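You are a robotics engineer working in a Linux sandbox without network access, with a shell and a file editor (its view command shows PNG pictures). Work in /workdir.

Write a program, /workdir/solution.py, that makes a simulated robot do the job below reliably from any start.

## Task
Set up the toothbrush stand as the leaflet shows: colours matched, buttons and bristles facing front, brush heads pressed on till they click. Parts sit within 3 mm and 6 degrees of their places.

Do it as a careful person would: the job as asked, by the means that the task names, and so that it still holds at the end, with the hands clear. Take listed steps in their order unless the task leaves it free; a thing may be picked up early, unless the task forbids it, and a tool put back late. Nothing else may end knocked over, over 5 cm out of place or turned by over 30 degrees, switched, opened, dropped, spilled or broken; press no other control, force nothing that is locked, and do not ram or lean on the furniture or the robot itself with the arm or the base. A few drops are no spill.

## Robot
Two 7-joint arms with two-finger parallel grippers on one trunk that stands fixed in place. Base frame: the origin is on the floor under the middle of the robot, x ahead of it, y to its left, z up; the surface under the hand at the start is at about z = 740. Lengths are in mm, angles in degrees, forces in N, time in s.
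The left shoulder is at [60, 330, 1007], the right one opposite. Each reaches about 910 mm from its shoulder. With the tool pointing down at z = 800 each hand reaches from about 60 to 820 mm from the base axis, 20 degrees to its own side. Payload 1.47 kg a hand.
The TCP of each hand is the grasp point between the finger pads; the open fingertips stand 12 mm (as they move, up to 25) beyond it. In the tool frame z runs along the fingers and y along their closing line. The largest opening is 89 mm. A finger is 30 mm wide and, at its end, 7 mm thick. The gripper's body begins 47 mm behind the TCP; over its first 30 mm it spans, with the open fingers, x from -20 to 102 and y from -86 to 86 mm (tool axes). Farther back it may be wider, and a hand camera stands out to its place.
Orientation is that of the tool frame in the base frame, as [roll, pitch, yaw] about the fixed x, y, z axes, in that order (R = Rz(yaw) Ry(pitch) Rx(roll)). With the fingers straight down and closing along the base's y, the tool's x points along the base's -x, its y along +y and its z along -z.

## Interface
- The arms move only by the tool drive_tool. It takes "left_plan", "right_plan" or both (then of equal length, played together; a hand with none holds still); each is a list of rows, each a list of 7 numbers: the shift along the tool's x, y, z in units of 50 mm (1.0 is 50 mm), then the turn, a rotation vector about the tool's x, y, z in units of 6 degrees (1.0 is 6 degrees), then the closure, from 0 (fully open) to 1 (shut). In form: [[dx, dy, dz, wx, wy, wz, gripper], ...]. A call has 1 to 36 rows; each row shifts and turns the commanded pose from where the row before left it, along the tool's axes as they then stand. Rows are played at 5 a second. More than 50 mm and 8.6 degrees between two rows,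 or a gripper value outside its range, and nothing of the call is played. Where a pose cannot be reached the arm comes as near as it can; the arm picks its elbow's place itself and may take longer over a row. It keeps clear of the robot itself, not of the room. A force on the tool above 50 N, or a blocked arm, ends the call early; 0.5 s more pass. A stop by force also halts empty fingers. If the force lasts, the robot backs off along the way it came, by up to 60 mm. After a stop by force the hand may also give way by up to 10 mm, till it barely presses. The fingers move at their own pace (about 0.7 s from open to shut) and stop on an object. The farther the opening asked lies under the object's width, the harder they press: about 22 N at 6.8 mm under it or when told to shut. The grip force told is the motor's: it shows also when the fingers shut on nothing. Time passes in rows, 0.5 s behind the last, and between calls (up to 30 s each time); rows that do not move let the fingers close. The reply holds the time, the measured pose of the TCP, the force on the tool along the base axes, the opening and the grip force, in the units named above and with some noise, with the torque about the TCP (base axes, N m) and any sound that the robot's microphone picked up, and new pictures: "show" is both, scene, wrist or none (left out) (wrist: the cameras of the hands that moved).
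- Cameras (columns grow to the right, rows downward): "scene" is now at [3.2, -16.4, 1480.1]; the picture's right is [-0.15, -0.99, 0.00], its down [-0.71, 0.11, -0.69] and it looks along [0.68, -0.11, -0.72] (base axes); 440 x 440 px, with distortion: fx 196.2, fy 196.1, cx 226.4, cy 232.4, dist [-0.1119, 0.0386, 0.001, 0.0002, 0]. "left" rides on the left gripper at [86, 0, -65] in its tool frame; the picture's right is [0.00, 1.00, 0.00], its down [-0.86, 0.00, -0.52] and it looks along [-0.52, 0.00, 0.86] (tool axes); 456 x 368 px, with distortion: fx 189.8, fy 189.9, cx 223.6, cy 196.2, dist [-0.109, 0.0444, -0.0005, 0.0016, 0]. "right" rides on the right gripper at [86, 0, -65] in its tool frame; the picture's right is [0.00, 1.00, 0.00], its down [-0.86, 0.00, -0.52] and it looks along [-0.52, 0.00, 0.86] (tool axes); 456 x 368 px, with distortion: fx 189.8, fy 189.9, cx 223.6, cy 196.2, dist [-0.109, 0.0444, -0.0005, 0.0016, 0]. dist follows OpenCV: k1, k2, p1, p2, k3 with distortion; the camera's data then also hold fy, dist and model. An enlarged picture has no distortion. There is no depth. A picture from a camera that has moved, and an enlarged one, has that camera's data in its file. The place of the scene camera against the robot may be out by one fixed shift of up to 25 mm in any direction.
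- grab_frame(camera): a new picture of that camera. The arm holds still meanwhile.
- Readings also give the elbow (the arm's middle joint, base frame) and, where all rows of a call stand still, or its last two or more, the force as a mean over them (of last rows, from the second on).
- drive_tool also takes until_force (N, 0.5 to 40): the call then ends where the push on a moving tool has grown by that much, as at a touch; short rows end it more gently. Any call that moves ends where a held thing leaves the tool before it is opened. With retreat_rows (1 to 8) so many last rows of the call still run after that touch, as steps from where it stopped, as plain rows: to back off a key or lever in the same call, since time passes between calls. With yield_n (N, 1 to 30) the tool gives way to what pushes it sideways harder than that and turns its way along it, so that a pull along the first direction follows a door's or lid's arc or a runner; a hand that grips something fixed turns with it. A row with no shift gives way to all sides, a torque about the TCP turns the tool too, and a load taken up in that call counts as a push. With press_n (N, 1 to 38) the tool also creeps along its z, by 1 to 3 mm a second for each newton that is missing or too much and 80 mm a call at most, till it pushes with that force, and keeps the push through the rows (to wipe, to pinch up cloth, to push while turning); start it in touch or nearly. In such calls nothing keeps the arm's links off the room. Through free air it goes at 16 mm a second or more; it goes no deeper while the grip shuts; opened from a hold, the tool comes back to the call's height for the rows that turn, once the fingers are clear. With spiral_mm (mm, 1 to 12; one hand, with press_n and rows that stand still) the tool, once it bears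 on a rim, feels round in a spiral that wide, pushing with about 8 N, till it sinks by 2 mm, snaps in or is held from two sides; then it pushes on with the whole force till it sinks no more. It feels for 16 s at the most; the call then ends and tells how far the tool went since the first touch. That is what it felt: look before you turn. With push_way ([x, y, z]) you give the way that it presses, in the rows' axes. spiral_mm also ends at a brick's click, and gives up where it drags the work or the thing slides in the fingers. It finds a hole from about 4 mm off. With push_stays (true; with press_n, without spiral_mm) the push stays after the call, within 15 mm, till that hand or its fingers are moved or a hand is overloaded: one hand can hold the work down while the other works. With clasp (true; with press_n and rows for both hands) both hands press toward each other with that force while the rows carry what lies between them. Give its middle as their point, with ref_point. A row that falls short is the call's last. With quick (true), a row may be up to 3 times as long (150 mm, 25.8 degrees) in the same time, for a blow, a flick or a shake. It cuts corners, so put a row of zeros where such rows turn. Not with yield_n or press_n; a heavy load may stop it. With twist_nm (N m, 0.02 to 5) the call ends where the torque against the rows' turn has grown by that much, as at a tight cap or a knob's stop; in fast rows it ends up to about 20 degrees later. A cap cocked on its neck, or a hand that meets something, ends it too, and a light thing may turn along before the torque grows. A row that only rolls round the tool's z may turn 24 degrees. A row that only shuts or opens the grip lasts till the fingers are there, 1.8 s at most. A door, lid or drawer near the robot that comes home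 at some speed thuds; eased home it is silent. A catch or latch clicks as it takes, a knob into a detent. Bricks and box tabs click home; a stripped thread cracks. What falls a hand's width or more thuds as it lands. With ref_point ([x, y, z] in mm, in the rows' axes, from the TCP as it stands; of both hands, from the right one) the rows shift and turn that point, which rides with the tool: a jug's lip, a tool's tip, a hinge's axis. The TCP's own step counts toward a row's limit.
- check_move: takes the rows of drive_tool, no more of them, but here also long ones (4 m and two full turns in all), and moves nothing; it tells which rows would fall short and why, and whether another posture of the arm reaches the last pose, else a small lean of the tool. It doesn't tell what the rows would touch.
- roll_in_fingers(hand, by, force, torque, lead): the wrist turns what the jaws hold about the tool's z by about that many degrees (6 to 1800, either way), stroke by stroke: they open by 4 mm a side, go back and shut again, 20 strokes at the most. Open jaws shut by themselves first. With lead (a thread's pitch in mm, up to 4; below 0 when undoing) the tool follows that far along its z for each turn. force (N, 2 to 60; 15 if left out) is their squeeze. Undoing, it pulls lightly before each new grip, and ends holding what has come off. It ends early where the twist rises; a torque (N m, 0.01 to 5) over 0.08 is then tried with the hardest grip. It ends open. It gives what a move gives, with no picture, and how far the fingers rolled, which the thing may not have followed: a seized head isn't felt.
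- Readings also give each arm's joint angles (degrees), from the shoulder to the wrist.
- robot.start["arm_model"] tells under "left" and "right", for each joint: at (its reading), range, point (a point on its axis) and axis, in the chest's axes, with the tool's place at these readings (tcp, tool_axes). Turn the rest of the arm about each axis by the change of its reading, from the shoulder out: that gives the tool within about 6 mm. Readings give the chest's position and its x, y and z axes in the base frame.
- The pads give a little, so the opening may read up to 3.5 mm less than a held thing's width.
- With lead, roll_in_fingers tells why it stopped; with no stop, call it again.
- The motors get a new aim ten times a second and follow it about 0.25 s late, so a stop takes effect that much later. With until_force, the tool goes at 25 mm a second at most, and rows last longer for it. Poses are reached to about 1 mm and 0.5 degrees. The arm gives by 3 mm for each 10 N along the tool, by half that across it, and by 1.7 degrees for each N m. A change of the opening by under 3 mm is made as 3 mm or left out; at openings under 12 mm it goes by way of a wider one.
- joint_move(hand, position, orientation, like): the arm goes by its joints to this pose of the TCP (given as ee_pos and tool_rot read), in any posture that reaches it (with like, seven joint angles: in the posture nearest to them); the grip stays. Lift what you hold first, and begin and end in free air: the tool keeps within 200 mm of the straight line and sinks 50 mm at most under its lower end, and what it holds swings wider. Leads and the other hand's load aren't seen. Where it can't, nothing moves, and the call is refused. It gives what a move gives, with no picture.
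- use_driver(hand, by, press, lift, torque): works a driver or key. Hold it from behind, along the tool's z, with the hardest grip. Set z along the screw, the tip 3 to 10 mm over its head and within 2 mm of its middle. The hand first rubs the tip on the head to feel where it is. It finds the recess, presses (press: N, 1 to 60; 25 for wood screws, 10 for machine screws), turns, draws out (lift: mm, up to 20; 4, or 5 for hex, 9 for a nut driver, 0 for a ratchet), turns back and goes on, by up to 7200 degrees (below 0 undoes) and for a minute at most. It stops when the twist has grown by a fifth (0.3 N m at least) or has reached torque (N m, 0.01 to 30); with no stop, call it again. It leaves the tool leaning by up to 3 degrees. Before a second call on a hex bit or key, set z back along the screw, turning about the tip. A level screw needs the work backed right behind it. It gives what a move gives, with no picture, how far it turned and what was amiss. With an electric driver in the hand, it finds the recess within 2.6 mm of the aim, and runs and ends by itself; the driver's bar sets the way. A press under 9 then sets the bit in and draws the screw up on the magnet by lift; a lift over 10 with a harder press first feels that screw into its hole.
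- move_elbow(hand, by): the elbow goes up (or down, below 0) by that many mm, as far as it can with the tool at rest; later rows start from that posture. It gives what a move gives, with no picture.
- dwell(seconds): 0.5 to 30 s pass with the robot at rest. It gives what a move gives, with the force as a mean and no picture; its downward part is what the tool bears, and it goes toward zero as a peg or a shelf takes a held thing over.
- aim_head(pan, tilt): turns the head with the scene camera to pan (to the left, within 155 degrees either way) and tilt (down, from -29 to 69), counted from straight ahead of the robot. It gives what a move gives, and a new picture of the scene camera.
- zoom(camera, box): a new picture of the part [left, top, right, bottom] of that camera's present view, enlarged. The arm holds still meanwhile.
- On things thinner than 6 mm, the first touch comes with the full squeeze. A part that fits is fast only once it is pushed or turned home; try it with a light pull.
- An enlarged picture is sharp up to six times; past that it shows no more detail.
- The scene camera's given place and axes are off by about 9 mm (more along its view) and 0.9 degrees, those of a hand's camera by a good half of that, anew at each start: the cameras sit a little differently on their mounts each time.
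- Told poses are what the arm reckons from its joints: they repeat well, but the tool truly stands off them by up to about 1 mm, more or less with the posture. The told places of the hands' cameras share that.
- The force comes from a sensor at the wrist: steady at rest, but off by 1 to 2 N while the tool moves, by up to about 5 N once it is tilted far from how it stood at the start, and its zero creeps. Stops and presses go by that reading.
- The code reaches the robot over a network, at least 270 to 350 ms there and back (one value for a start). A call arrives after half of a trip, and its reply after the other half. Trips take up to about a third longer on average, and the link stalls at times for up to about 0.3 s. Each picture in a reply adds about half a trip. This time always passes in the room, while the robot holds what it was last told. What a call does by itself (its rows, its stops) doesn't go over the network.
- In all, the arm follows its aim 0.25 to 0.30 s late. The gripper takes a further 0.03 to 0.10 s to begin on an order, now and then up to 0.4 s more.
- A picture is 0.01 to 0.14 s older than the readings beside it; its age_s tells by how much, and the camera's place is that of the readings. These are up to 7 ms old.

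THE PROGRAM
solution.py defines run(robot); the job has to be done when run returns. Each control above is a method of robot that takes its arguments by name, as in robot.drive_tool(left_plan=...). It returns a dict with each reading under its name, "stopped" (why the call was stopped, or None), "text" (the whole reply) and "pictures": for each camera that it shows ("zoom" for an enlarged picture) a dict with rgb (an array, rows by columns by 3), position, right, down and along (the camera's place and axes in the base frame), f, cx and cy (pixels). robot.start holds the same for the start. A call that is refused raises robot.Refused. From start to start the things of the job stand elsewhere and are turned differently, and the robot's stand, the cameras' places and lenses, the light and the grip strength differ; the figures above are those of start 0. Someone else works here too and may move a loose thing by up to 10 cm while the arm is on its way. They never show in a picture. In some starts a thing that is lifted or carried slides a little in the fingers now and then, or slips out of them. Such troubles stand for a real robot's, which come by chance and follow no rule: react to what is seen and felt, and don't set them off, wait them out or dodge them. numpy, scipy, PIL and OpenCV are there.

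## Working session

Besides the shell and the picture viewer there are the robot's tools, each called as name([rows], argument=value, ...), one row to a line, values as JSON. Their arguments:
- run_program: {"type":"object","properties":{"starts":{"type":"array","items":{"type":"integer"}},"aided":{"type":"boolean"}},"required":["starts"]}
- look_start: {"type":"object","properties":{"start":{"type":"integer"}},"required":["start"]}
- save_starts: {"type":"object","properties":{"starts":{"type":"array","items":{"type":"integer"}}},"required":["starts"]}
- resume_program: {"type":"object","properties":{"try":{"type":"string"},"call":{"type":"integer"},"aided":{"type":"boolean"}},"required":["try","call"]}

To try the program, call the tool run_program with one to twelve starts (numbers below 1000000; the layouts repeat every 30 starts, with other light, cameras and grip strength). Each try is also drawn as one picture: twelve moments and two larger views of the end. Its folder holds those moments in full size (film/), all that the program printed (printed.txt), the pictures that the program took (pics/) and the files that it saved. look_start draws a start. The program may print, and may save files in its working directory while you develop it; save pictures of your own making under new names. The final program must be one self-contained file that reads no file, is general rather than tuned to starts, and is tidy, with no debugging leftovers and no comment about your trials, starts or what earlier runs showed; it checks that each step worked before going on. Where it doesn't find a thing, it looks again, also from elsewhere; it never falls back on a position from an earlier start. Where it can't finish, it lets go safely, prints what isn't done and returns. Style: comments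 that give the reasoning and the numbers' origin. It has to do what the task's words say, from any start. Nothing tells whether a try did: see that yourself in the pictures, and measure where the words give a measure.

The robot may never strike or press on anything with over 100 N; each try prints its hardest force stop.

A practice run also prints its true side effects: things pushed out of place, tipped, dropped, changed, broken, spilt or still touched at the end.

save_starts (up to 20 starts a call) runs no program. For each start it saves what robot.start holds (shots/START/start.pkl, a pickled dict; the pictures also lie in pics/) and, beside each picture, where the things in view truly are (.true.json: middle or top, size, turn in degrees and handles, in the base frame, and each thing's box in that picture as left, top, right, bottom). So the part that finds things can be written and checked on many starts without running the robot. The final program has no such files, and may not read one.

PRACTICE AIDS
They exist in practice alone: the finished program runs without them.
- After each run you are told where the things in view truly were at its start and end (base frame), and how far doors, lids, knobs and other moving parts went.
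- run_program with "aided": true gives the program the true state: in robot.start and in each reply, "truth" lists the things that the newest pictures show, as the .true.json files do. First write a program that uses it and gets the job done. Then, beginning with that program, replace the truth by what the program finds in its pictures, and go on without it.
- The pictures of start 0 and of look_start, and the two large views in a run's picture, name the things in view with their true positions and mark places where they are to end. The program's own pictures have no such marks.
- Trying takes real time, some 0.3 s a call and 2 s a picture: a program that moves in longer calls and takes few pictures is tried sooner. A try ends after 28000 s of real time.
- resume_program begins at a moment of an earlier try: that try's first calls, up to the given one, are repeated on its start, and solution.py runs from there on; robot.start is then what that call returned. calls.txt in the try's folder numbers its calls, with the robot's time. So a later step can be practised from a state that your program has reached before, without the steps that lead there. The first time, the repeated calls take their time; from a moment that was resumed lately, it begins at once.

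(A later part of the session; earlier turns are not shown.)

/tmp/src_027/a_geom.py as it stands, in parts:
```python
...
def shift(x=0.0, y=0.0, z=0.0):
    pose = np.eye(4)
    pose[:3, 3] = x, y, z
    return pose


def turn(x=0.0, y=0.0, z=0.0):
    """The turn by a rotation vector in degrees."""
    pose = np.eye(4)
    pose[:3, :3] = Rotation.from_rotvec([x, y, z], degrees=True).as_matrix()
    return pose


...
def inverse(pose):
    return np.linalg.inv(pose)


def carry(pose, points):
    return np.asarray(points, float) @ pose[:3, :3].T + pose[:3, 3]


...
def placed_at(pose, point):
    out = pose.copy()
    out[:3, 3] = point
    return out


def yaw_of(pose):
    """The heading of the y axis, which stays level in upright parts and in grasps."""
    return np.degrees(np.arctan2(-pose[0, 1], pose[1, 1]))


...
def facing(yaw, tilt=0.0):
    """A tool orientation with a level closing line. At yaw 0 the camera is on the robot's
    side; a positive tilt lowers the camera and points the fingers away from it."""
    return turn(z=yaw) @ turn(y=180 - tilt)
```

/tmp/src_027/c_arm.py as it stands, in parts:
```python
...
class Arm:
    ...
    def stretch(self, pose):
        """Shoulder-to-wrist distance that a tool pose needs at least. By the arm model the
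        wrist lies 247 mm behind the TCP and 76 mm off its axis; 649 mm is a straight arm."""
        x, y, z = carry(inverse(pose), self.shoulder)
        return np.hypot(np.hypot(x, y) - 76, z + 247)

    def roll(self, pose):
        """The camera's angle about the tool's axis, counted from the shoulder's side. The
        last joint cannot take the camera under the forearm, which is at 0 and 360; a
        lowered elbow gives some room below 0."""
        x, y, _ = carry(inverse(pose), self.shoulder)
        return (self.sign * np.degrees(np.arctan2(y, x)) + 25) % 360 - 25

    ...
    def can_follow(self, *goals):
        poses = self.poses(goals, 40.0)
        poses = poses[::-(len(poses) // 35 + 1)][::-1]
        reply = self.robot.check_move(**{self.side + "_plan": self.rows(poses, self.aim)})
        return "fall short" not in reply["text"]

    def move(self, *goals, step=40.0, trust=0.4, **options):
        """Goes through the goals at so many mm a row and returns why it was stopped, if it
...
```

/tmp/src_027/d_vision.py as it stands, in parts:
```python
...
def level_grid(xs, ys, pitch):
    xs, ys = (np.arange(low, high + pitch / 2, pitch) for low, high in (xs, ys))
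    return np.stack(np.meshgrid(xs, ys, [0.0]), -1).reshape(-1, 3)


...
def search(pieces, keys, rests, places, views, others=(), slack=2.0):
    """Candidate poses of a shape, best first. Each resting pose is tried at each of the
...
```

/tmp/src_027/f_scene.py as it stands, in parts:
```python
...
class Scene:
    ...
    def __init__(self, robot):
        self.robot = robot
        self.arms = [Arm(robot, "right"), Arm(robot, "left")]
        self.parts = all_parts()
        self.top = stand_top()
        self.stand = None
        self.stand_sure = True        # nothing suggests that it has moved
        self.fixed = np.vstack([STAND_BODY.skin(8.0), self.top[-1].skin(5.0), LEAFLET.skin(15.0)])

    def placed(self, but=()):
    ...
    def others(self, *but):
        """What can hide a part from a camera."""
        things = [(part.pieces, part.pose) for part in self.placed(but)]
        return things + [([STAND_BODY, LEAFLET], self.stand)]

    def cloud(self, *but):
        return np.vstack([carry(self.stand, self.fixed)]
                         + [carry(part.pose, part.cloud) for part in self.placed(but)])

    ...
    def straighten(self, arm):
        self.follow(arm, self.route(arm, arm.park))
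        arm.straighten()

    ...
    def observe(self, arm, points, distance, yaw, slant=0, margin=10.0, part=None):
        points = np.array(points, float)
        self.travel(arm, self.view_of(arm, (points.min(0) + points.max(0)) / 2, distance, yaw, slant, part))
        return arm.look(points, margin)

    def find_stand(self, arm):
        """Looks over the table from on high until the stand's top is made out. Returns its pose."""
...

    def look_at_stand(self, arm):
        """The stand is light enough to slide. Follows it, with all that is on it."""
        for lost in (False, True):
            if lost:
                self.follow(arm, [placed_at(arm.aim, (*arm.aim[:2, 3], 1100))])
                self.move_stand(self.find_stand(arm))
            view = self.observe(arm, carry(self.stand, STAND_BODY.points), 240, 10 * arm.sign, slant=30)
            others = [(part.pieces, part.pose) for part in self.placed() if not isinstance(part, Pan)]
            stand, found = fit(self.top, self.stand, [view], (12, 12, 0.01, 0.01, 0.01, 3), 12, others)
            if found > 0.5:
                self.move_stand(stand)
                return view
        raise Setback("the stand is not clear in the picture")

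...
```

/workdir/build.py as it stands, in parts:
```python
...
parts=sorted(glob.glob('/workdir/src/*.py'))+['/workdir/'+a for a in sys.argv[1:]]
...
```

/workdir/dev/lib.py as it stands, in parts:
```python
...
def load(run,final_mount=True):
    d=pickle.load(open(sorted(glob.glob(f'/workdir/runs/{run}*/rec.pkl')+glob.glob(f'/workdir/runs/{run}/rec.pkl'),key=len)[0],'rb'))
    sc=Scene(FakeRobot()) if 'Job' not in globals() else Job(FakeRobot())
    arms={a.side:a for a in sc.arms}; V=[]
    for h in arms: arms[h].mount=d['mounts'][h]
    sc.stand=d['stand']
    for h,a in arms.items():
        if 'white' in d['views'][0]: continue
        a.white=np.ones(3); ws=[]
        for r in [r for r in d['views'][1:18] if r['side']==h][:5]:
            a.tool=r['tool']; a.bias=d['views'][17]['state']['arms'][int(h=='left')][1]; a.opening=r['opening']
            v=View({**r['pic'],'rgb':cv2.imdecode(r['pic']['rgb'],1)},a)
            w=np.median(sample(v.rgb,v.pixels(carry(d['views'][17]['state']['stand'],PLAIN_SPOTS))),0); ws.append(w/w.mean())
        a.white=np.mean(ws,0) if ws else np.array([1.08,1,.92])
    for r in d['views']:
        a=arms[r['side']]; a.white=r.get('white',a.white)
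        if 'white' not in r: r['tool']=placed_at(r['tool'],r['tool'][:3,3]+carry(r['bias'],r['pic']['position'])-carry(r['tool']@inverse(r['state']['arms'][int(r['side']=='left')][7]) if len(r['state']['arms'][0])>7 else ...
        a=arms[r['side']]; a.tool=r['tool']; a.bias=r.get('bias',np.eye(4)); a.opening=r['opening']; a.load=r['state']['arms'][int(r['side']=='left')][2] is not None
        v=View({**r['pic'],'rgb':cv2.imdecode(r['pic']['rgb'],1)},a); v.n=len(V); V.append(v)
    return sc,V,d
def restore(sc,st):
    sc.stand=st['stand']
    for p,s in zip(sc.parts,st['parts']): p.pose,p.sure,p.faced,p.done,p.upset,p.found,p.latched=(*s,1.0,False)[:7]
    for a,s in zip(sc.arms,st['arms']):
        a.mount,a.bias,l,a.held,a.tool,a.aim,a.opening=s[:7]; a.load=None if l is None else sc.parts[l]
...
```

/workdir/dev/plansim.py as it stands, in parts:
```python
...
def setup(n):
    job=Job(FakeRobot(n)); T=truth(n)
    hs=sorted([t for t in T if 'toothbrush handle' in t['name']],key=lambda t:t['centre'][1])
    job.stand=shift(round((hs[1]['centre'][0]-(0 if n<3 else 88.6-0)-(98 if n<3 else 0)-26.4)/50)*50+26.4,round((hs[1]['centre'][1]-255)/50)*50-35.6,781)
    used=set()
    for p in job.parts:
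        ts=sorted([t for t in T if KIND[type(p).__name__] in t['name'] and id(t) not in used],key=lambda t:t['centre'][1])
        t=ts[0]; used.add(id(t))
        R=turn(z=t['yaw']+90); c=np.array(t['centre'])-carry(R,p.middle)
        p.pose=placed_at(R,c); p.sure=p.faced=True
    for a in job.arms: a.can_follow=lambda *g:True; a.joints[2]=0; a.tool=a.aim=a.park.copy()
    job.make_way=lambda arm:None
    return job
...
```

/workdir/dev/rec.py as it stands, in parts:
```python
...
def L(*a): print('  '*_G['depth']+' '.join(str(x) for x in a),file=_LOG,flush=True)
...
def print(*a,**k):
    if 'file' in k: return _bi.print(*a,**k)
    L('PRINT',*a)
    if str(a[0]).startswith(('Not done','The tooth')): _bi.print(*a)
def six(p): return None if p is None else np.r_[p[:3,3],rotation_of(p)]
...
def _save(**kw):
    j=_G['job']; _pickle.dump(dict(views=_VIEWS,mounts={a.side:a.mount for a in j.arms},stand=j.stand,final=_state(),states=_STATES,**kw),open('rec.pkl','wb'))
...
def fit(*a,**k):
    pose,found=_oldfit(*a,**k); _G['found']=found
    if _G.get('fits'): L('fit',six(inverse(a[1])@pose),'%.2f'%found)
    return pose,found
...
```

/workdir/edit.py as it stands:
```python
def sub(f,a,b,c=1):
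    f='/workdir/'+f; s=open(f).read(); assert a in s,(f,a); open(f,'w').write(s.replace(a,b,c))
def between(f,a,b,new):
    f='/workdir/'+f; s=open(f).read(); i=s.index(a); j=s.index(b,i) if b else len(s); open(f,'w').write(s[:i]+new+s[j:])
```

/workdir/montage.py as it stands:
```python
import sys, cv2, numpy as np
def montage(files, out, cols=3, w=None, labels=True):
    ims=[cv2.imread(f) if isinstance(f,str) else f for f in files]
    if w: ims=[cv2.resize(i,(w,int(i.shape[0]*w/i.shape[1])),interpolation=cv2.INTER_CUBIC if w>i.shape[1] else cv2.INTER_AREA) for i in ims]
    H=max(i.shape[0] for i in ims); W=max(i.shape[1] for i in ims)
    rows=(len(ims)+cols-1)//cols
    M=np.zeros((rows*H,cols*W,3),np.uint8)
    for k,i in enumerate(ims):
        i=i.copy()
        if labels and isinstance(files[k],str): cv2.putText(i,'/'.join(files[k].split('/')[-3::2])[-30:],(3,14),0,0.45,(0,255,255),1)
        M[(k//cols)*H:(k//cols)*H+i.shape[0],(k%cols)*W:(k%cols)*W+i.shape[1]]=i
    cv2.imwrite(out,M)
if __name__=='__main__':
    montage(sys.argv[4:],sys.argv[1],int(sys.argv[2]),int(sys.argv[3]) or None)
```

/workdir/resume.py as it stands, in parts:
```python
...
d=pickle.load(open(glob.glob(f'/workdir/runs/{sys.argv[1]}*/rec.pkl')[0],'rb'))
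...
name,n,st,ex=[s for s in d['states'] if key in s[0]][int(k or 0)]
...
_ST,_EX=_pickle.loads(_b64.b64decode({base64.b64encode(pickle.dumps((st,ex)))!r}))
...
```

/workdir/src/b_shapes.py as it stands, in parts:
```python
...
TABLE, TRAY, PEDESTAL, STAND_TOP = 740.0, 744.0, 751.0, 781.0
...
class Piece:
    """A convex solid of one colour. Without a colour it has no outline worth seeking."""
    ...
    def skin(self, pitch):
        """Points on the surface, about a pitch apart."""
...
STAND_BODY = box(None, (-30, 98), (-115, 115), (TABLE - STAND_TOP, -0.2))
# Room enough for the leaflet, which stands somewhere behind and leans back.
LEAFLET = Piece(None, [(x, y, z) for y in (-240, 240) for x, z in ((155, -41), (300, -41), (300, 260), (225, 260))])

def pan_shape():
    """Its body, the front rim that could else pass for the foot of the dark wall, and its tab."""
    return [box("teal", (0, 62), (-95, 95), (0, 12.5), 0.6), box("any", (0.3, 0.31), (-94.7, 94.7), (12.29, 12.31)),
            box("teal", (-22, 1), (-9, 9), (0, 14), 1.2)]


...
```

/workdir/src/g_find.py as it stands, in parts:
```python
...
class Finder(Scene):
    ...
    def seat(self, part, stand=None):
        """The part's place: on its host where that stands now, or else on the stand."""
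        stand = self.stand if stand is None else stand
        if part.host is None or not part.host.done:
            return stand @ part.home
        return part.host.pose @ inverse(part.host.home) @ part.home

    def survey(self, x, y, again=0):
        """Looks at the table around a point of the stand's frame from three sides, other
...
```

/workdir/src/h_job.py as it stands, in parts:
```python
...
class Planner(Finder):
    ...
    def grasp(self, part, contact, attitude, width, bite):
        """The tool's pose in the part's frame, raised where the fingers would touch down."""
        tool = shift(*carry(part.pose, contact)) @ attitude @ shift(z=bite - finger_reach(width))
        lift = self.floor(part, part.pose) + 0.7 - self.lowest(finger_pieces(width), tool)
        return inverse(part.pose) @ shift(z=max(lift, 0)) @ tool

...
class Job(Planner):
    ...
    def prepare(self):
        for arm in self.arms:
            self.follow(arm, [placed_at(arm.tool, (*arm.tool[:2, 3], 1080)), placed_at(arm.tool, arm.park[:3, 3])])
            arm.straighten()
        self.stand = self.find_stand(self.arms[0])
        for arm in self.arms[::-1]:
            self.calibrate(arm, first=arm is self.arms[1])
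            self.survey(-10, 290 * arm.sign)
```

View /workdir/tmp/t.png

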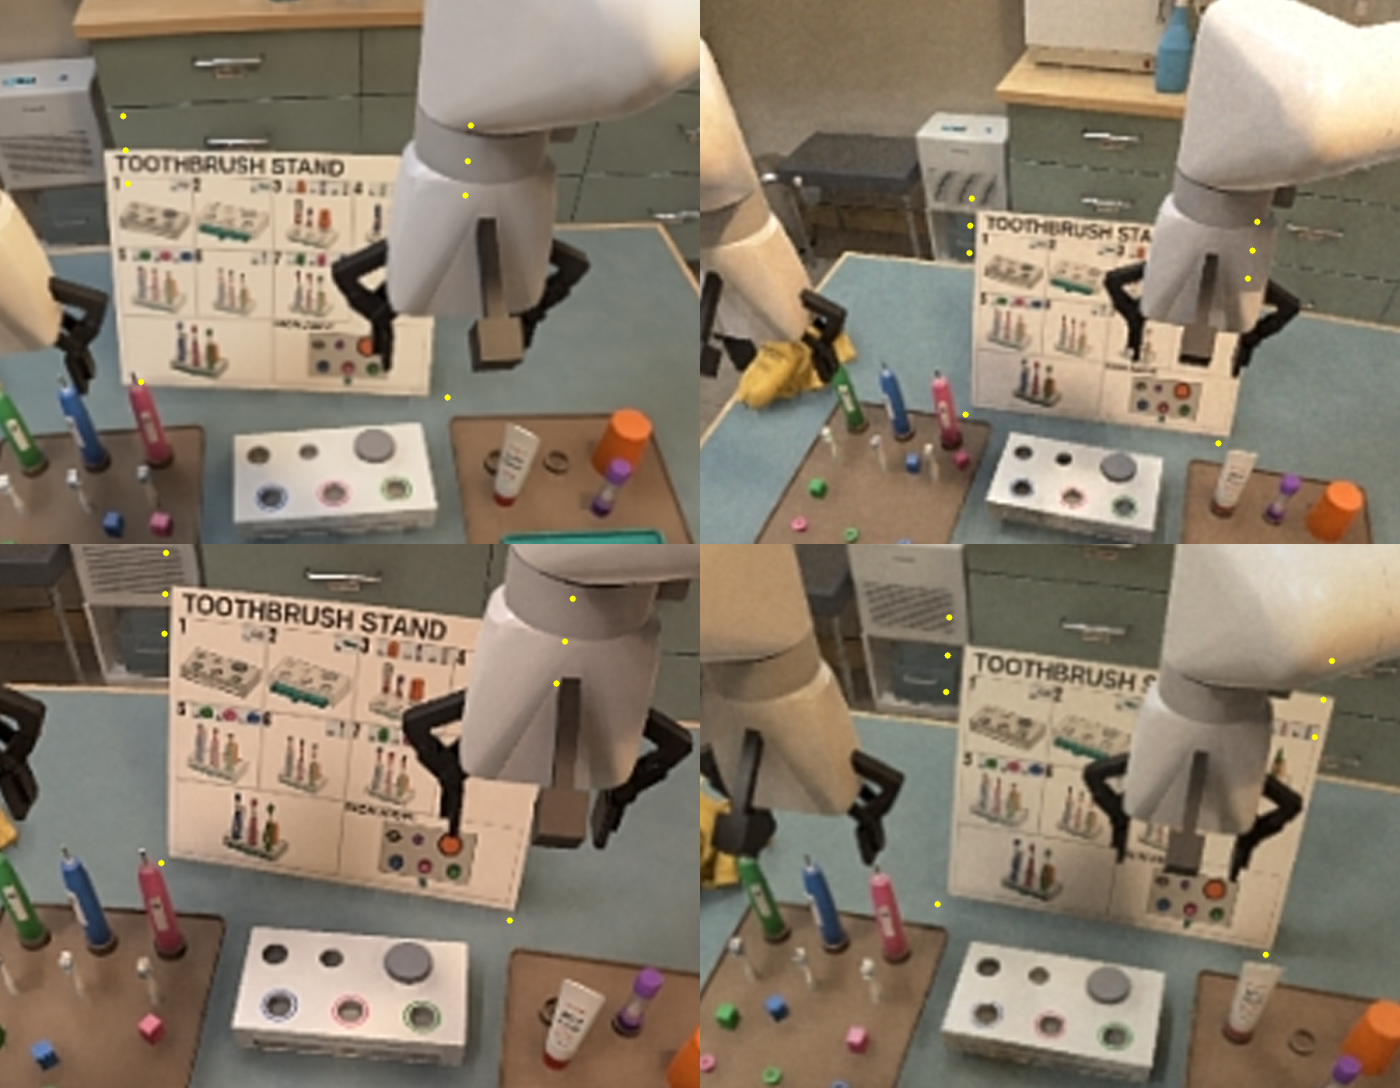

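```bash
cd /workdir; python3 - <<'E'
from edit import *
between('src/b_shapes.py','# Room enough for the leaflet','\n\ndef pan_shape','''# The leaflet leans back by 30 degrees, on a prop. The origin is the middle of its foot.
LEAFLET = Piece("pale", [(x, y, z) for y in (-212.5, 212.5) for x, z in ((0, 0), (150, 260), (200, 0))])
''')
sub('src/f_scene.py','''        self.stand = None
''','''        self.stand = self.leaflet = None
''')
sub('src/f_scene.py','''        self.fixed = np.vstack([STAND_BODY.skin(8.0), self.top[-1].skin(5.0), LEAFLET.skin(15.0)])
''','''        self.stand_cloud = np.vstack([STAND_BODY.skin(8.0), self.top[-1].skin(5.0)])
        self.leaflet_cloud = LEAFLET.skin(10.0)
''')
sub('src/f_scene.py','''        return things + [([STAND_BODY, LEAFLET], self.stand)]''','''        return things + [([STAND_BODY], self.stand), ([LEAFLET], self.leaflet)]''')
sub('src/f_scene.py','''        return np.vstack([carry(self.stand, self.fixed)]
''','''        return np.vstack([carry(self.stand, self.stand_cloud), carry(self.leaflet, self.leaflet_cloud)]
''')
sub('src/f_scene.py','''    def look_at_stand(self, arm):''','''    def find_leaflet(self):
        """Measures where the leaflet stands, so that the hands can work close to it."""
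        rests = [shift(z=TABLE) @ turn(z=yaw_of(self.stand) + yaw) for yaw in range(-20, 21, 2)]
        x, y, _ = carry(self.stand, (220, 0, 0))
        places = level_grid((x - 80, x + 80), (y - 130, y + 130), 4)
        for arm in self.arms:
            views = [self.observe(arm, [(x, y + side * 330, TABLE) for side in (-1, 1)], 420, 0, slant=15, margin=60)]
            for pose in search([LEAFLET], [("any", (0, 0, 0))], rests, places, views, self.others()[:-1], 4)[:2]:
                pose, found = fit([LEAFLET], pose, views, (10, 10, 0.01, 0.01, 0.01, 3), 8, self.others()[:-1])
                if found > 0.75:
                    self.leaflet = pose
                    return

    def look_at_stand(self, arm):''')
sub('src/h_job.py','''        self.stand = self.find_stand(self.arms[0])
''','''        self.stand = self.find_stand(self.arms[0])
        self.leaflet = self.stand @ shift(145, 0, TABLE - STAND_TOP)         # close behind, until it is seen
''')
sub('src/h_job.py','''            self.survey(-10, 290 * arm.sign)
''','''            self.survey(-10, 290 * arm.sign)
        self.find_leaflet()
''')
sub('dev/lib.py','''    sc.stand=d['stand']
''','''    sc.stand=d['stand']; sc.leaflet=sc.stand@shift(145,0,-41)
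''')
sub('dev/lib.py','''    sc.stand=st['stand']
''','''    sc.stand=st['stand']; sc.leaflet=st['leaflet'] if st.get('leaflet') is not None else sc.stand@shift(145,0,-41) if sc.stand is not None else None
''')
sub('dev/plansim.py','''    used=set()
''','''    used=set(); job.leaflet=job.stand@shift(195,0,-41)
''')
E
cat dev/rec.py | head -90; cat dev/short.py resume.py
```

```text
import pickle as _pickle, time as _time, traceback as _tb, copy as _copy, re as _re
np.set_printoptions(suppress=True,linewidth=200,precision=2)
_VIEWS=[]; _STATES=[]; _LOG=open('log.txt','w'); _G=dict(n=0,depth=0,truth=[],t=0,job=None)
def L(*a): print('  '*_G['depth']+' '.join(str(x) for x in a),file=_LOG,flush=True)
import builtins as _bi
def print(*a,**k):
    if 'file' in k: return _bi.print(*a,**k)
    L('PRINT',*a)
    if str(a[0]).startswith(('Not done','The tooth')): _bi.print(*a)
def six(p): return None if p is None else np.r_[p[:3,3],rotation_of(p)]
def _state():
    j=_G['job']
    return dict(stand=j.stand,parts=[(p.pose,p.sure,p.faced,p.done,p.upset,p.found,p.latched) for p in j.parts],arms=[(a.mount,a.bias,j.parts.index(a.load) if a.load else None,a.held,a.tool,a.aim,a.opening,a.centring,a.offset.copy(),a.white.copy()) for a in j.arms])
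_oldinit=View.__init__
def _init(self,picture,arm):
    _oldinit(self,picture,arm); self.n=len(_VIEWS)
    _VIEWS.append(dict(pic={**picture,'rgb':cv2.imencode('.png',picture['rgb'])[1]},side=arm.side,tool=arm.tool.copy(),opening=arm.opening,mount=arm.mount.copy(),bias=arm.bias,white=arm.white.copy(),state=_state(),truth=_G['truth'],call=_G['n']))
    L('view',self.n,'call',_G['n'])
View.__init__=_init
def _save(**kw):
    j=_G['job']; _pickle.dump(dict(views=_VIEWS,mounts={a.side:a.mount for a in j.arms},stand=j.stand,final=_state(),states=_STATES,**kw),open('rec.pkl','wb'))
class _Proxy:
    def __init__(s,r): s.r=r; s.start=r.start; s.Refused=r.Refused
    def __getattr__(s,name):
        def call(**kw):
            _G['n']+=1
            if _G['n']>_G.get('calls',1400): raise RuntimeError('too many calls')
            out=getattr(s.r,name)(**kw)
            _G['t']=out.get('t',_G['t'])
            if out.get('truth'):
                t=out['truth']; _G['truth']=t['things'] if isinstance(t,dict) else t
            if name=='check_move':
                if 'fall short' in out['text']: L('#',_G['n'],'check:',out['text'][:200].replace('\n',' | '))
            elif name!='zoom':
                side=kw.get('hand') or ('left' if 'left_plan' in kw else 'right')
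                opts={k:v for k,v in kw.items() if k in('until_force','press_n','spiral_mm')}
                extra=[l for l in out['text'].split('\n') if not _re.match(r'(t:|left_|right_|left joints|right joints|chest|head pan|stopped|truth|$)',l)]
                L('#',_G['n'],'t',_G['t'],name[:5],side[0],len(kw.get(side+'_plan',[])),opts or '',np.array(out[side+'_ee_pos']),'F',np.array(out[side+'_force']),'w',out[side+'_gripper_width'],_re.sub(r'\(\w+ hand\): the force on the tool changed.*|; the commanded.*','',out['stopped'] or ''),' | '.join(extra)[:300])
            return out
        return call
_NAMES={'pan':'drip pan','tube':'paste tube','timer':'sand timer','beaker':'beaker','handle':'toothbrush handle','ring':'name ring','head':'brush head','hood':'bristle hood'}
def _true(part,pose):
    if pose is None or not _G['truth']: return ''
    key=_NAMES[type(part).__name__.lower()]; c=carry(pose,part.middle)
    ts=[t for t in _G['truth'] if key in t['name'] and 'centre' in t]
    if not ts: return 'true: -'
    t=min(ts,key=lambda t:norm(np.array(t['centre'])-c))
    return 'mine-true %s dyaw %.1f tilt %s'%(c-t['centre'],wrap(yaw_of(pose)-t['yaw']-90),t['tilt'])
def _fmt(x):
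    if isinstance(x,np.ndarray) and x.shape==(4,4): return str(six(x))
    if isinstance(x,Part): return x.name
    if isinstance(x,Arm): return x.side
    if isinstance(x,View): return 'v%d'%x.n
    if isinstance(x,(list,tuple)): return '('+','.join(_fmt(y) for y in x[:5])+')'
    if isinstance(x,float): return '%.2f'%x
    return str(x)[:60]
def _trace(name,args=True,after=None):
    old=getattr(Job,name)
    def new(self,*a,**k):
        L('>',name,*([_fmt(x) for x in a] if args else [_fmt(x) for x in a if isinstance(x,(Part,Arm))])); _G['depth']+=1; t0=_time.process_time()
        try: out=old(self,*a,**k)
        except Exception as e:
            _G['depth']-=1; L('<',name,'RAISED',repr(e)); raise
        _G['depth']-=1; dt=_time.process_time()-t0
        extra=after(self,*a) if after else ''
        if out is not None or extra or dt>3: L('<',name,_fmt(out),extra,'cpu %.1f'%dt if dt>1 else '')
        return out
    setattr(Job,name,new)
def _pp(self,part,*a,**k):
    return '' if part.pose is None else 'pose %s yaw %.1f f%.2f %s'%(six(part.pose),yaw_of(part.pose),part.found*part.sure,_true(part,part.pose))
def _rel(self,part,*a):
    return '' if part.pose is None else 'off seat %s | off home %s'%(six(inverse(self.seat(part))@part.pose),six(inverse(self.stand@part.home)@part.pose))
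for _n,_a,_f in (('install',1,None),('find',1,None),('survey',1,None),('seek',0,_pp),('confirm',0,_pp),('approach',0,None),('pick',0,lambda s,arm,*a:'held %s'%six(arm.held)),
        ('in_hand',0,lambda s,arm,v,*a:'held %s %s'%(six(arm.held),_true(arm.load,v.tool@arm.held))),('aim_at_seat',0,None),('insert',0,None),('click',0,None),('release',0,None),('at_home',0,_rel),('plan',0,None),
        ('calibrate',1,lambda s,arm:'mount %s bias %s stand %s centring %.2f'%(six(arm.mount),six(arm.bias),six(s.stand),arm.centring[1,3])),('rescue',0,None),('shove',0,None),('plan_shift',1,None),('put_aside',0,None),('check',0,None),('review',0,None),('twist',0,None),('push_home',0,None),('recover',0,None),('inspect',0,None),('close_look',0,None),('all_in_place',0,None),('ground',0,_pp),('set_down',0,None),('straighten',0,None),('look_at_stand',0,lambda s,arm:str(six(s.stand)))):
    if hasattr(Job,_n): _trace(_n,_a,_f)
_oldfit=fit
def fit(*a,**k):
    pose,found=_oldfit(*a,**k); _G['found']=found
    if _G.get('fits'): L('fit',six(inverse(a[1])@pose),'%.2f'%found)
    return pose,found
def _loud(name):
    old=getattr(Job,name)
    def new(self,*a,**k):
        was=_G.get('fits'); _G['fits']=1
        try: return old(self,*a,**k)
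        finally: _G['fits']=was
    setattr(Job,name,new)
_loud('aim_at_seat'); _loud('confirm')
_oldjob=Job.__init__
_G['calls']=1500
"""resume.py RUN 'part name' [extra dev files]: builds a solution.py that resumes at that part; prints the call number"""
import sys,pickle,base64,subprocess,glob
d=pickle.load(open(glob.glob(f'/workdir/runs/{sys.argv[1]}*/rec.pkl')[0],'rb'))
key,_,k=sys.argv[2].partition('#')
name,n,st,ex=[s for s in d['states'] if key in s[0]][int(k or 0)]
open('/workdir/dev/_resume.py','w').write(f'''
import base64 as _b64
_ST,_EX=_pickle.loads(_b64.b64decode({base64.b64encode(pickle.dumps((st,ex)))!r}))
_arminit=Arm.__init__
def _ainit(self,robot,side):
    robot.start.setdefault('pictures',{{}})[side]=dict(_EX[int(side=='left')][1],rgb=np.zeros((368,456,3))); _arminit(self,robot,side)
Arm.__init__=_ainit
def _prepare(self):
    self.stand=_ST['stand']; _G['n']={n}
    for p,s in zip(self.parts,_ST['parts']): p.pose,p.sure,p.faced,p.done,p.upset,p.found,p.latched=(*s,1.0,False)[:7]
    for a,s,e in zip(self.arms,_ST['arms'],_EX):
        a.mount,a.bias,l,a.held,a.tool,a.aim,a.opening=s[:7]; a.closure=e[0]; a.centring=s[7]; a.offset,a.white=s[8:10]
Job.prepare=_prepare
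''')
subprocess.run(['python3','/workdir/build.py','dev/rec.py','dev/_resume.py']+sys.argv[3:]); print(name,'call',n)
```

```bash
cd /workdir; python3 - <<'E'
from edit import *
sub('src/f_scene.py','''        return things + [([STAND_BODY], self.stand), ([LEAFLET], self.leaflet)]''','''        return things + [([STAND_BODY], self.stand)] + [([LEAFLET], self.leaflet)] * (LEAFLET not in but)''')
between('src/f_scene.py','    def find_leaflet','    def look_at_stand','''    def find_leaflet(self, arm):
        """Measures where the leaflet stands, so that the hands can work close to it."""
        x, y, _ = carry(self.stand, (220, 0, 0))
        views = [self.observe(arm, [(x, y - 330, TABLE), (x, y + 330, TABLE)], 420, 0, slant=15, margin=60)]
        rests = [shift(z=TABLE) @ turn(z=yaw_of(self.stand) + yaw) for yaw in range(-20, 21, 2)]
        places, others = level_grid((x - 80, x + 80), (y - 130, y + 130), 4), self.others(LEAFLET)
        for pose in search([LEAFLET], [("any", (0, 0, 0))], rests, places, views, others, slack=4)[:1]:
            pose, found = fit([LEAFLET], pose, views, (10, 10, 0.01, 0.01, 0.01, 3), 8, others)
            if found > 0.75:
                self.leaflet = pose

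''')
sub('src/h_job.py','''        self.find_leaflet()
''','''            self.find_leaflet(arm)
''')
sub('dev/rec.py','return dict(stand=j.stand,','return dict(stand=j.stand,leaflet=j.leaflet,')
sub('dev/rec.py',"('rescue',0,None),","('find_leaflet',0,lambda s,arm:'%s found %.2f'%(six(inverse(s.stand)@s.leaflet),_G['found'])),('rescue',0,None),")
sub('resume.py',"self.stand=_ST['stand'];","self.stand=_ST['stand']; self.leaflet=_ST.get('leaflet',self.stand@shift(145,0,-41));")
E
cat > dev/probe.py <<'E'
def _work(self):
    arm=self.arms[0]; p=self.parts[0]
    self.straighten(arm)
    for dy in (0,-30,-60):
      for dx in (0,-30):
        for yaw,tilt in ((0,0),(0,-8),(0,8),(180,0),(180,-8),(-8,0),(8,0)):
            g=self.grasp(p,p.contact,placed_at(p.pose,(0,0,0))@facing(yaw,tilt),p.width,p.bite); pick=shift(dx,dy)@p.pose@g; place=self.seat(p)@g
            way=[shift(z=up)@pose for pose,up in ((pick,100),(pick,0),(pick,60),(place,50),(place,0))]
            L('PROBE',dx,dy,yaw,tilt,'stretch %.0f roll %.0f'%(arm.stretch(pick),arm.roll(pick)),arm.can_follow(*way))
    for yaw in (0,180):
        g=self.grasp(p,p.contact,placed_at(p.pose,(0,0,0))@facing(yaw,0),p.width,p.bite); pick=p.pose@g
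        self.straighten(arm); arm.closure=0.6
        for up in (170,80,40,10):
            r=arm.move(shift(z=up)@pick,step=20); e=self.robot.dwell(seconds=0.5)
            L('MOVE',yaw,up,r,arm.joints,e['right_elbow'])
        arm.move(shift(z=170)@pick)
    _save(); raise SystemExit
Job.work=_work
E
sed -n 90,140p dev/rec.py; python3 build.py dev/rec.py dev/probe.py
```

```text
_oldjob=Job.__init__
def _jinit(self,robot): _G['job']=self; _oldjob(self,_Proxy(robot))
Job.__init__=_jinit
_oldinstall=Job.install
def _install(self,part):
    if part.done: return True
    _STATES.append((part.name,_G['n'],_state(),[(a.closure,{k:v for k,v in a.lens.items() if k!='rgb'}) for a in self.arms])); return _oldinstall(self,part)
Job.install=_install
_oldsurvey=Job.survey
def _survey(self,*a):
    _G['surveys']=_G.get('surveys',0)+1
    if _G['surveys']>_G.get('max',36): raise RuntimeError('too many surveys')
    return _oldsurvey(self,*a)
Job.survey=_survey
def _verdict(robot):
    t=robot.grab_frame(camera='scene').get('truth')
    if not t: return
    T=[x for x in (t['things'] if isinstance(t,dict) else t) if 'centre' in x]; j=_G['job']
    W={'Pan':(-10,0,753),'Tube':(64,86,826),'Timer':(64,26,806),'Beaker':(64,-54,819),'Handle':(0,0,840),'Ring':(0,0,895.5),'Head':(-2,0,934),'Hood':(-4,0,960.5)}
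    rows=[]
    for p in j.parts:
        k=type(p).__name__; w=np.array(W[k],float); w[1]+=HANDLE_HOLES.get(p.name.split()[0],0); w=carry(j.stand,w-(0,0,781))
        ts=[x for x in T if _NAMES[k.lower()] in x['name']]
        if not ts: rows.append((p,None,None)); continue
        x=min(ts,key=lambda x:norm(x['centre']-w)); rows.append((p,x['centre']-w,x))
    off=np.median([r[1] for r in rows if r[1] is not None and norm(r[1])<8] or [np.zeros(3)],0)*(1,1,0); bad=[]
    for p,e,x in rows:
        if e is None: bad.append(p.name+' unseen'); continue
        yaw=wrap(x['yaw']+90-yaw_of(j.stand),p.alike) if p.period else 0
        if norm(e-off)>2.4 or abs(yaw)>4.5 or x['tilt']>4.5: bad.append('%s %s yaw %.0f tilt %s'%(p.name,np.round(e-off),yaw,x['tilt']))
    L('VERDICT','; '.join(bad) or 'OK')
_oldrun=globals().get('run')
def run(robot):
    try: _oldrun(robot)
    except Exception as e: _bi.print(repr(e)); L(_tb.format_exc())
    try: _verdict(robot)
    except Exception as e: L('verdict failed',repr(e))
    _save(); L('cpu',_time.process_time(),'t',_G['t'])
```

run_program(starts=[18], aided=true)

```text
start 18: the program ran to its end; ended at 192 s after 132 calls; force stops 0; side effects: none; picture: runs/030_start18/film.png
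truly, at the start (base frame, mm): toothbrush handle middle [515.0, 205.0, 821.0], turned -115.0 degrees; name ring middle [315.0, 125.0, 754.0], turned -90.0 degrees; bristle hood middle [395.0, 233.0, 756.0], turned -77.0 degrees; toothbrush handle middle [515.0, 125.0, 821.0], turned -75.0 degrees; name ring middle [315.0, 285.0, 754.0], turned -90.0 degrees; bristle hood middle [377.0, 125.0, 756.0], turned -90.0 degrees; toothbrush handle middle [515.0, 285.0, 821.0], turned -60.0 degrees; name ring middle [315.0, 205.0, 754.0], turned -90.0 degrees; bristle hood middle [377.0, 285.0, 756.0], turned -90.0 degrees; drip pan middle [320.0, -366.0, 751.0], turned -91.0 degrees; mint paste tube middle [472.0, -288.0, 806.0], turned -91.0 degrees; sand timer middle [412.0, -312.0, 787.0], turned -172.0 degrees; rinsing beaker middle [470.0, -438.0, 782.0], turned -91.0 degrees; click-on brush head middle [443.0, 285.0, 780.0], turned -90.0 degrees; click-on brush head middle [443.0, 205.0, 780.0], turned -90.0 degrees; click-on brush head middle [443.0, 125.0, 780.0], turned -90.0 degrees
truly, at the end (base frame, mm): toothbrush handle middle [515.0, 205.0, 821.0], turned -115.0 degrees; name ring middle [315.0, 125.0, 754.0], turned -90.0 degrees; bristle hood middle [395.0, 233.0, 756.0], turned -77.0 degrees; toothbrush handle middle [515.0, 125.0, 821.0], turned -75.0 degrees; name ring middle [315.0, 285.0, 754.0], turned -90.0 degrees; bristle hood middle [377.0, 125.0, 756.0], turned -90.0 degrees; toothbrush handle middle [515.0, 285.0, 821.0], turned -60.0 degrees; name ring middle [315.0, 205.0, 754.0], turned -90.0 degrees; bristle hood middle [377.0, 285.0, 756.0], turned -90.0 degrees; drip pan middle [320.0, -366.0, 751.0], turned -91.0 degrees; mint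 paste tube middle [472.0, -288.0, 806.0], turned -91.0 degrees; sand timer middle [412.0, -312.0, 787.0], turned -172.0 degrees; rinsing beaker middle [470.0, -438.0, 782.0], turned -91.0 degrees; click-on brush head middle [443.0, 285.0, 780.0], turned -90.0 degrees; click-on brush head middle [443.0, 205.0, 780.0], turned -90.0 degrees; click-on brush head middle [443.0, 125.0, 780.0], turned -90.0 degrees
```

```bash
cd /workdir; grep "leaflet\|PROBE\|MOVE" runs/030_start18/log.txt | cut -c1-150; grep "check:" runs/030_start18/log.txt | cut -c1-230 | head -8
```

```text
> find_leaflet left
< find_leaflet None [196.67  38.66 -40.99   0.    -0.    -1.4 ] found 1.00 cpu 2.8
> find_leaflet right
< find_leaflet None [196.75  38.64 -40.99   0.    -0.    -1.39] found 1.00 cpu 2.9
PROBE 0 0 0 0 stretch 147 roll -8 True
PROBE 0 0 0 -8 stretch 185 roll -7 True
PROBE 0 0 0 8 stretch 111 roll -10 True
PROBE 0 0 180 0 stretch 147 roll 172 True
PROBE 0 0 180 -8 stretch 111 roll 170 True
PROBE 0 0 -8 0 stretch 147 roll -0 True
PROBE 0 0 8 0 stretch 147 roll -16 True
PROBE -30 0 0 0 stretch 118 roll -10 True
PROBE -30 0 0 -8 stretch 156 roll -8 True
PROBE -30 0 0 8 stretch 81 roll -12 False
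PROBE -30 0 180 0 stretch 118 roll 170 True
PROBE -30 0 180 -8 stretch 81 roll 168 False
PROBE -30 0 -8 0 stretch 118 roll -2 True
PROBE -30 0 8 0 stretch 118 roll -18 True
PROBE 0 -30 0 0 stretch 154 roll -16 True
PROBE 0 -30 0 -8 stretch 191 roll -14 True
PROBE 0 -30 0 8 stretch 118 roll -19 True
PROBE 0 -30 180 0 stretch 154 roll 164 True
PROBE 0 -30 180 -8 stretch 118 roll 161 True
PROBE 0 -30 -8 0 stretch 154 roll -8 True
PROBE 0 -30 8 0 stretch 154 roll -24 True
PROBE -30 -30 0 0 stretch 125 roll -18 True
PROBE -30 -30 0 -8 stretch 162 roll -16 True
PROBE -30 -30 0 8 stretch 90 roll -22 False
PROBE -30 -30 180 0 stretch 125 roll 162 True
PROBE -30 -30 180 -8 stretch 90 roll 158 False
PROBE -30 -30 -8 0 stretch 125 roll -10 True
PROBE -30 -30 8 0 stretch 125 roll 334 True
PROBE 0 -60 0 0 stretch 164 roll -23 True
PROBE 0 -60 0 -8 stretch 200 roll -20 True
PROBE 0 -60 0 8 stretch 130 roll 333 True
PROBE 0 -60 180 0 stretch 164 roll 157 True
PROBE 0 -60 180 -8 stretch 130 roll 153 True
PROBE 0 -60 -8 0 stretch 164 roll -15 True
PROBE 0 -60 8 0 stretch 164 roll 329 True
PROBE -30 -60 0 0 stretch 137 roll 334 True
PROBE -30 -60 0 -8 stretch 172 roll -22 True
PROBE -30 -60 0 8 stretch 104 roll 329 False
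PROBE -30 -60 180 0 stretch 137 roll 154 True
PROBE -30 -60 180 -8 stretch 104 roll 149 True
PROBE -30 -60 -8 0 stretch 137 roll -18 True
PROBE -30 -60 8 0 stretch 137 roll 326 True
MOVE 0 170 None [  23.9  -59.2  -26.9  160.2  -23.7   77.3 -164.5] [-139.0, -444.0, 1197.0]
MOVE 0 80 None [  24.3  -53.1  -39.   171.1  -35.5   60.4 -161.3] [-118.2, -446.1, 1215.0]
MOVE 0 40 None [  24.2  -44.2  -44.5  174.1  -40.8   48.8 -160.5] [-87.0, -436.0, 1243.0]
MOVE 0 10 None [  25.4  -34.2  -49.2  175.4  -44.8   37.5 -159.4] [-46.9, -424.0, 1268.0]
MOVE 180 170 None [-20.9 -53.4  10.4 161.3   8.3  72.1 -16.3] [-128.0, -248.1, 1223.2]
MOVE 180 80 None [-19.1 -45.2  12.3 172.9  10.8  52.2 -16.3] [-99.0, -263.0, 1249.0]
MOVE 180 40 None [-18.5 -36.5  13.4 176.5  12.1  40.  -16.3] [-62.7, -275.9, 1273.0]
MOVE 180 10 None [-18.4 -27.1  14.1 177.8  12.8  29.4 -16.3] [-21.1, -289.9, 1290.9]
# 78 check: right hand would fall short: row 12, 13 (row 12: joint 2, 4 at its end (1 is at the shoulder); short by 20.0 mm and 0.0 degrees; another posture of the arm reaches the last pose)
# 80 check: right hand would fall short: row 20, 21 (row 20: joint 2, 4 at its end (1 is at the shoulder); short by 19.0 mm and 0.0 degrees; another posture of the arm reaches the last pose)
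# 92 check: right hand would fall short: row 13 (row 13: joint 2, 4 at its end (1 is at the shoulder); short by 34.0 mm and 0.0 degrees; another posture of the arm reaches the last pose)
# 94 check: right hand would fall short: row 21 (row 21: joint 2, 4 at its end (1 is at the shoulder); short by 34.0 mm and 0.0 degrees; another posture of the arm reaches the last pose)
# 106 check: right hand would fall short: row 22, 23, 24, 25, 26 (row 22: joint 4, 7 at its end (1 is at the shoulder); short by 60.0 mm and 0.0 degrees; another posture of the arm reaches the last pose)
```

```bash
cd /workdir; python3 - <<'E'
import glob,json
fs=sorted(glob.glob('runs/028_start15/pics/*_zoom.png'))
sel=fs[22:58]
print([f[-12:-9] for f in sel])
from montage import montage
montage(sel[:30],'tmp/t.png',6,280)
E
```

```text
['103', '109', '117', '121', '124', '129', '137', '140', '144', '148', '151', '154', '158', '161', '164', '168', '171', '174', '178', '181', '184', '188', '191', '194', '199', '202', '205', '209', '212', '215', '219', '222', '225', '229', '232', '236']
```

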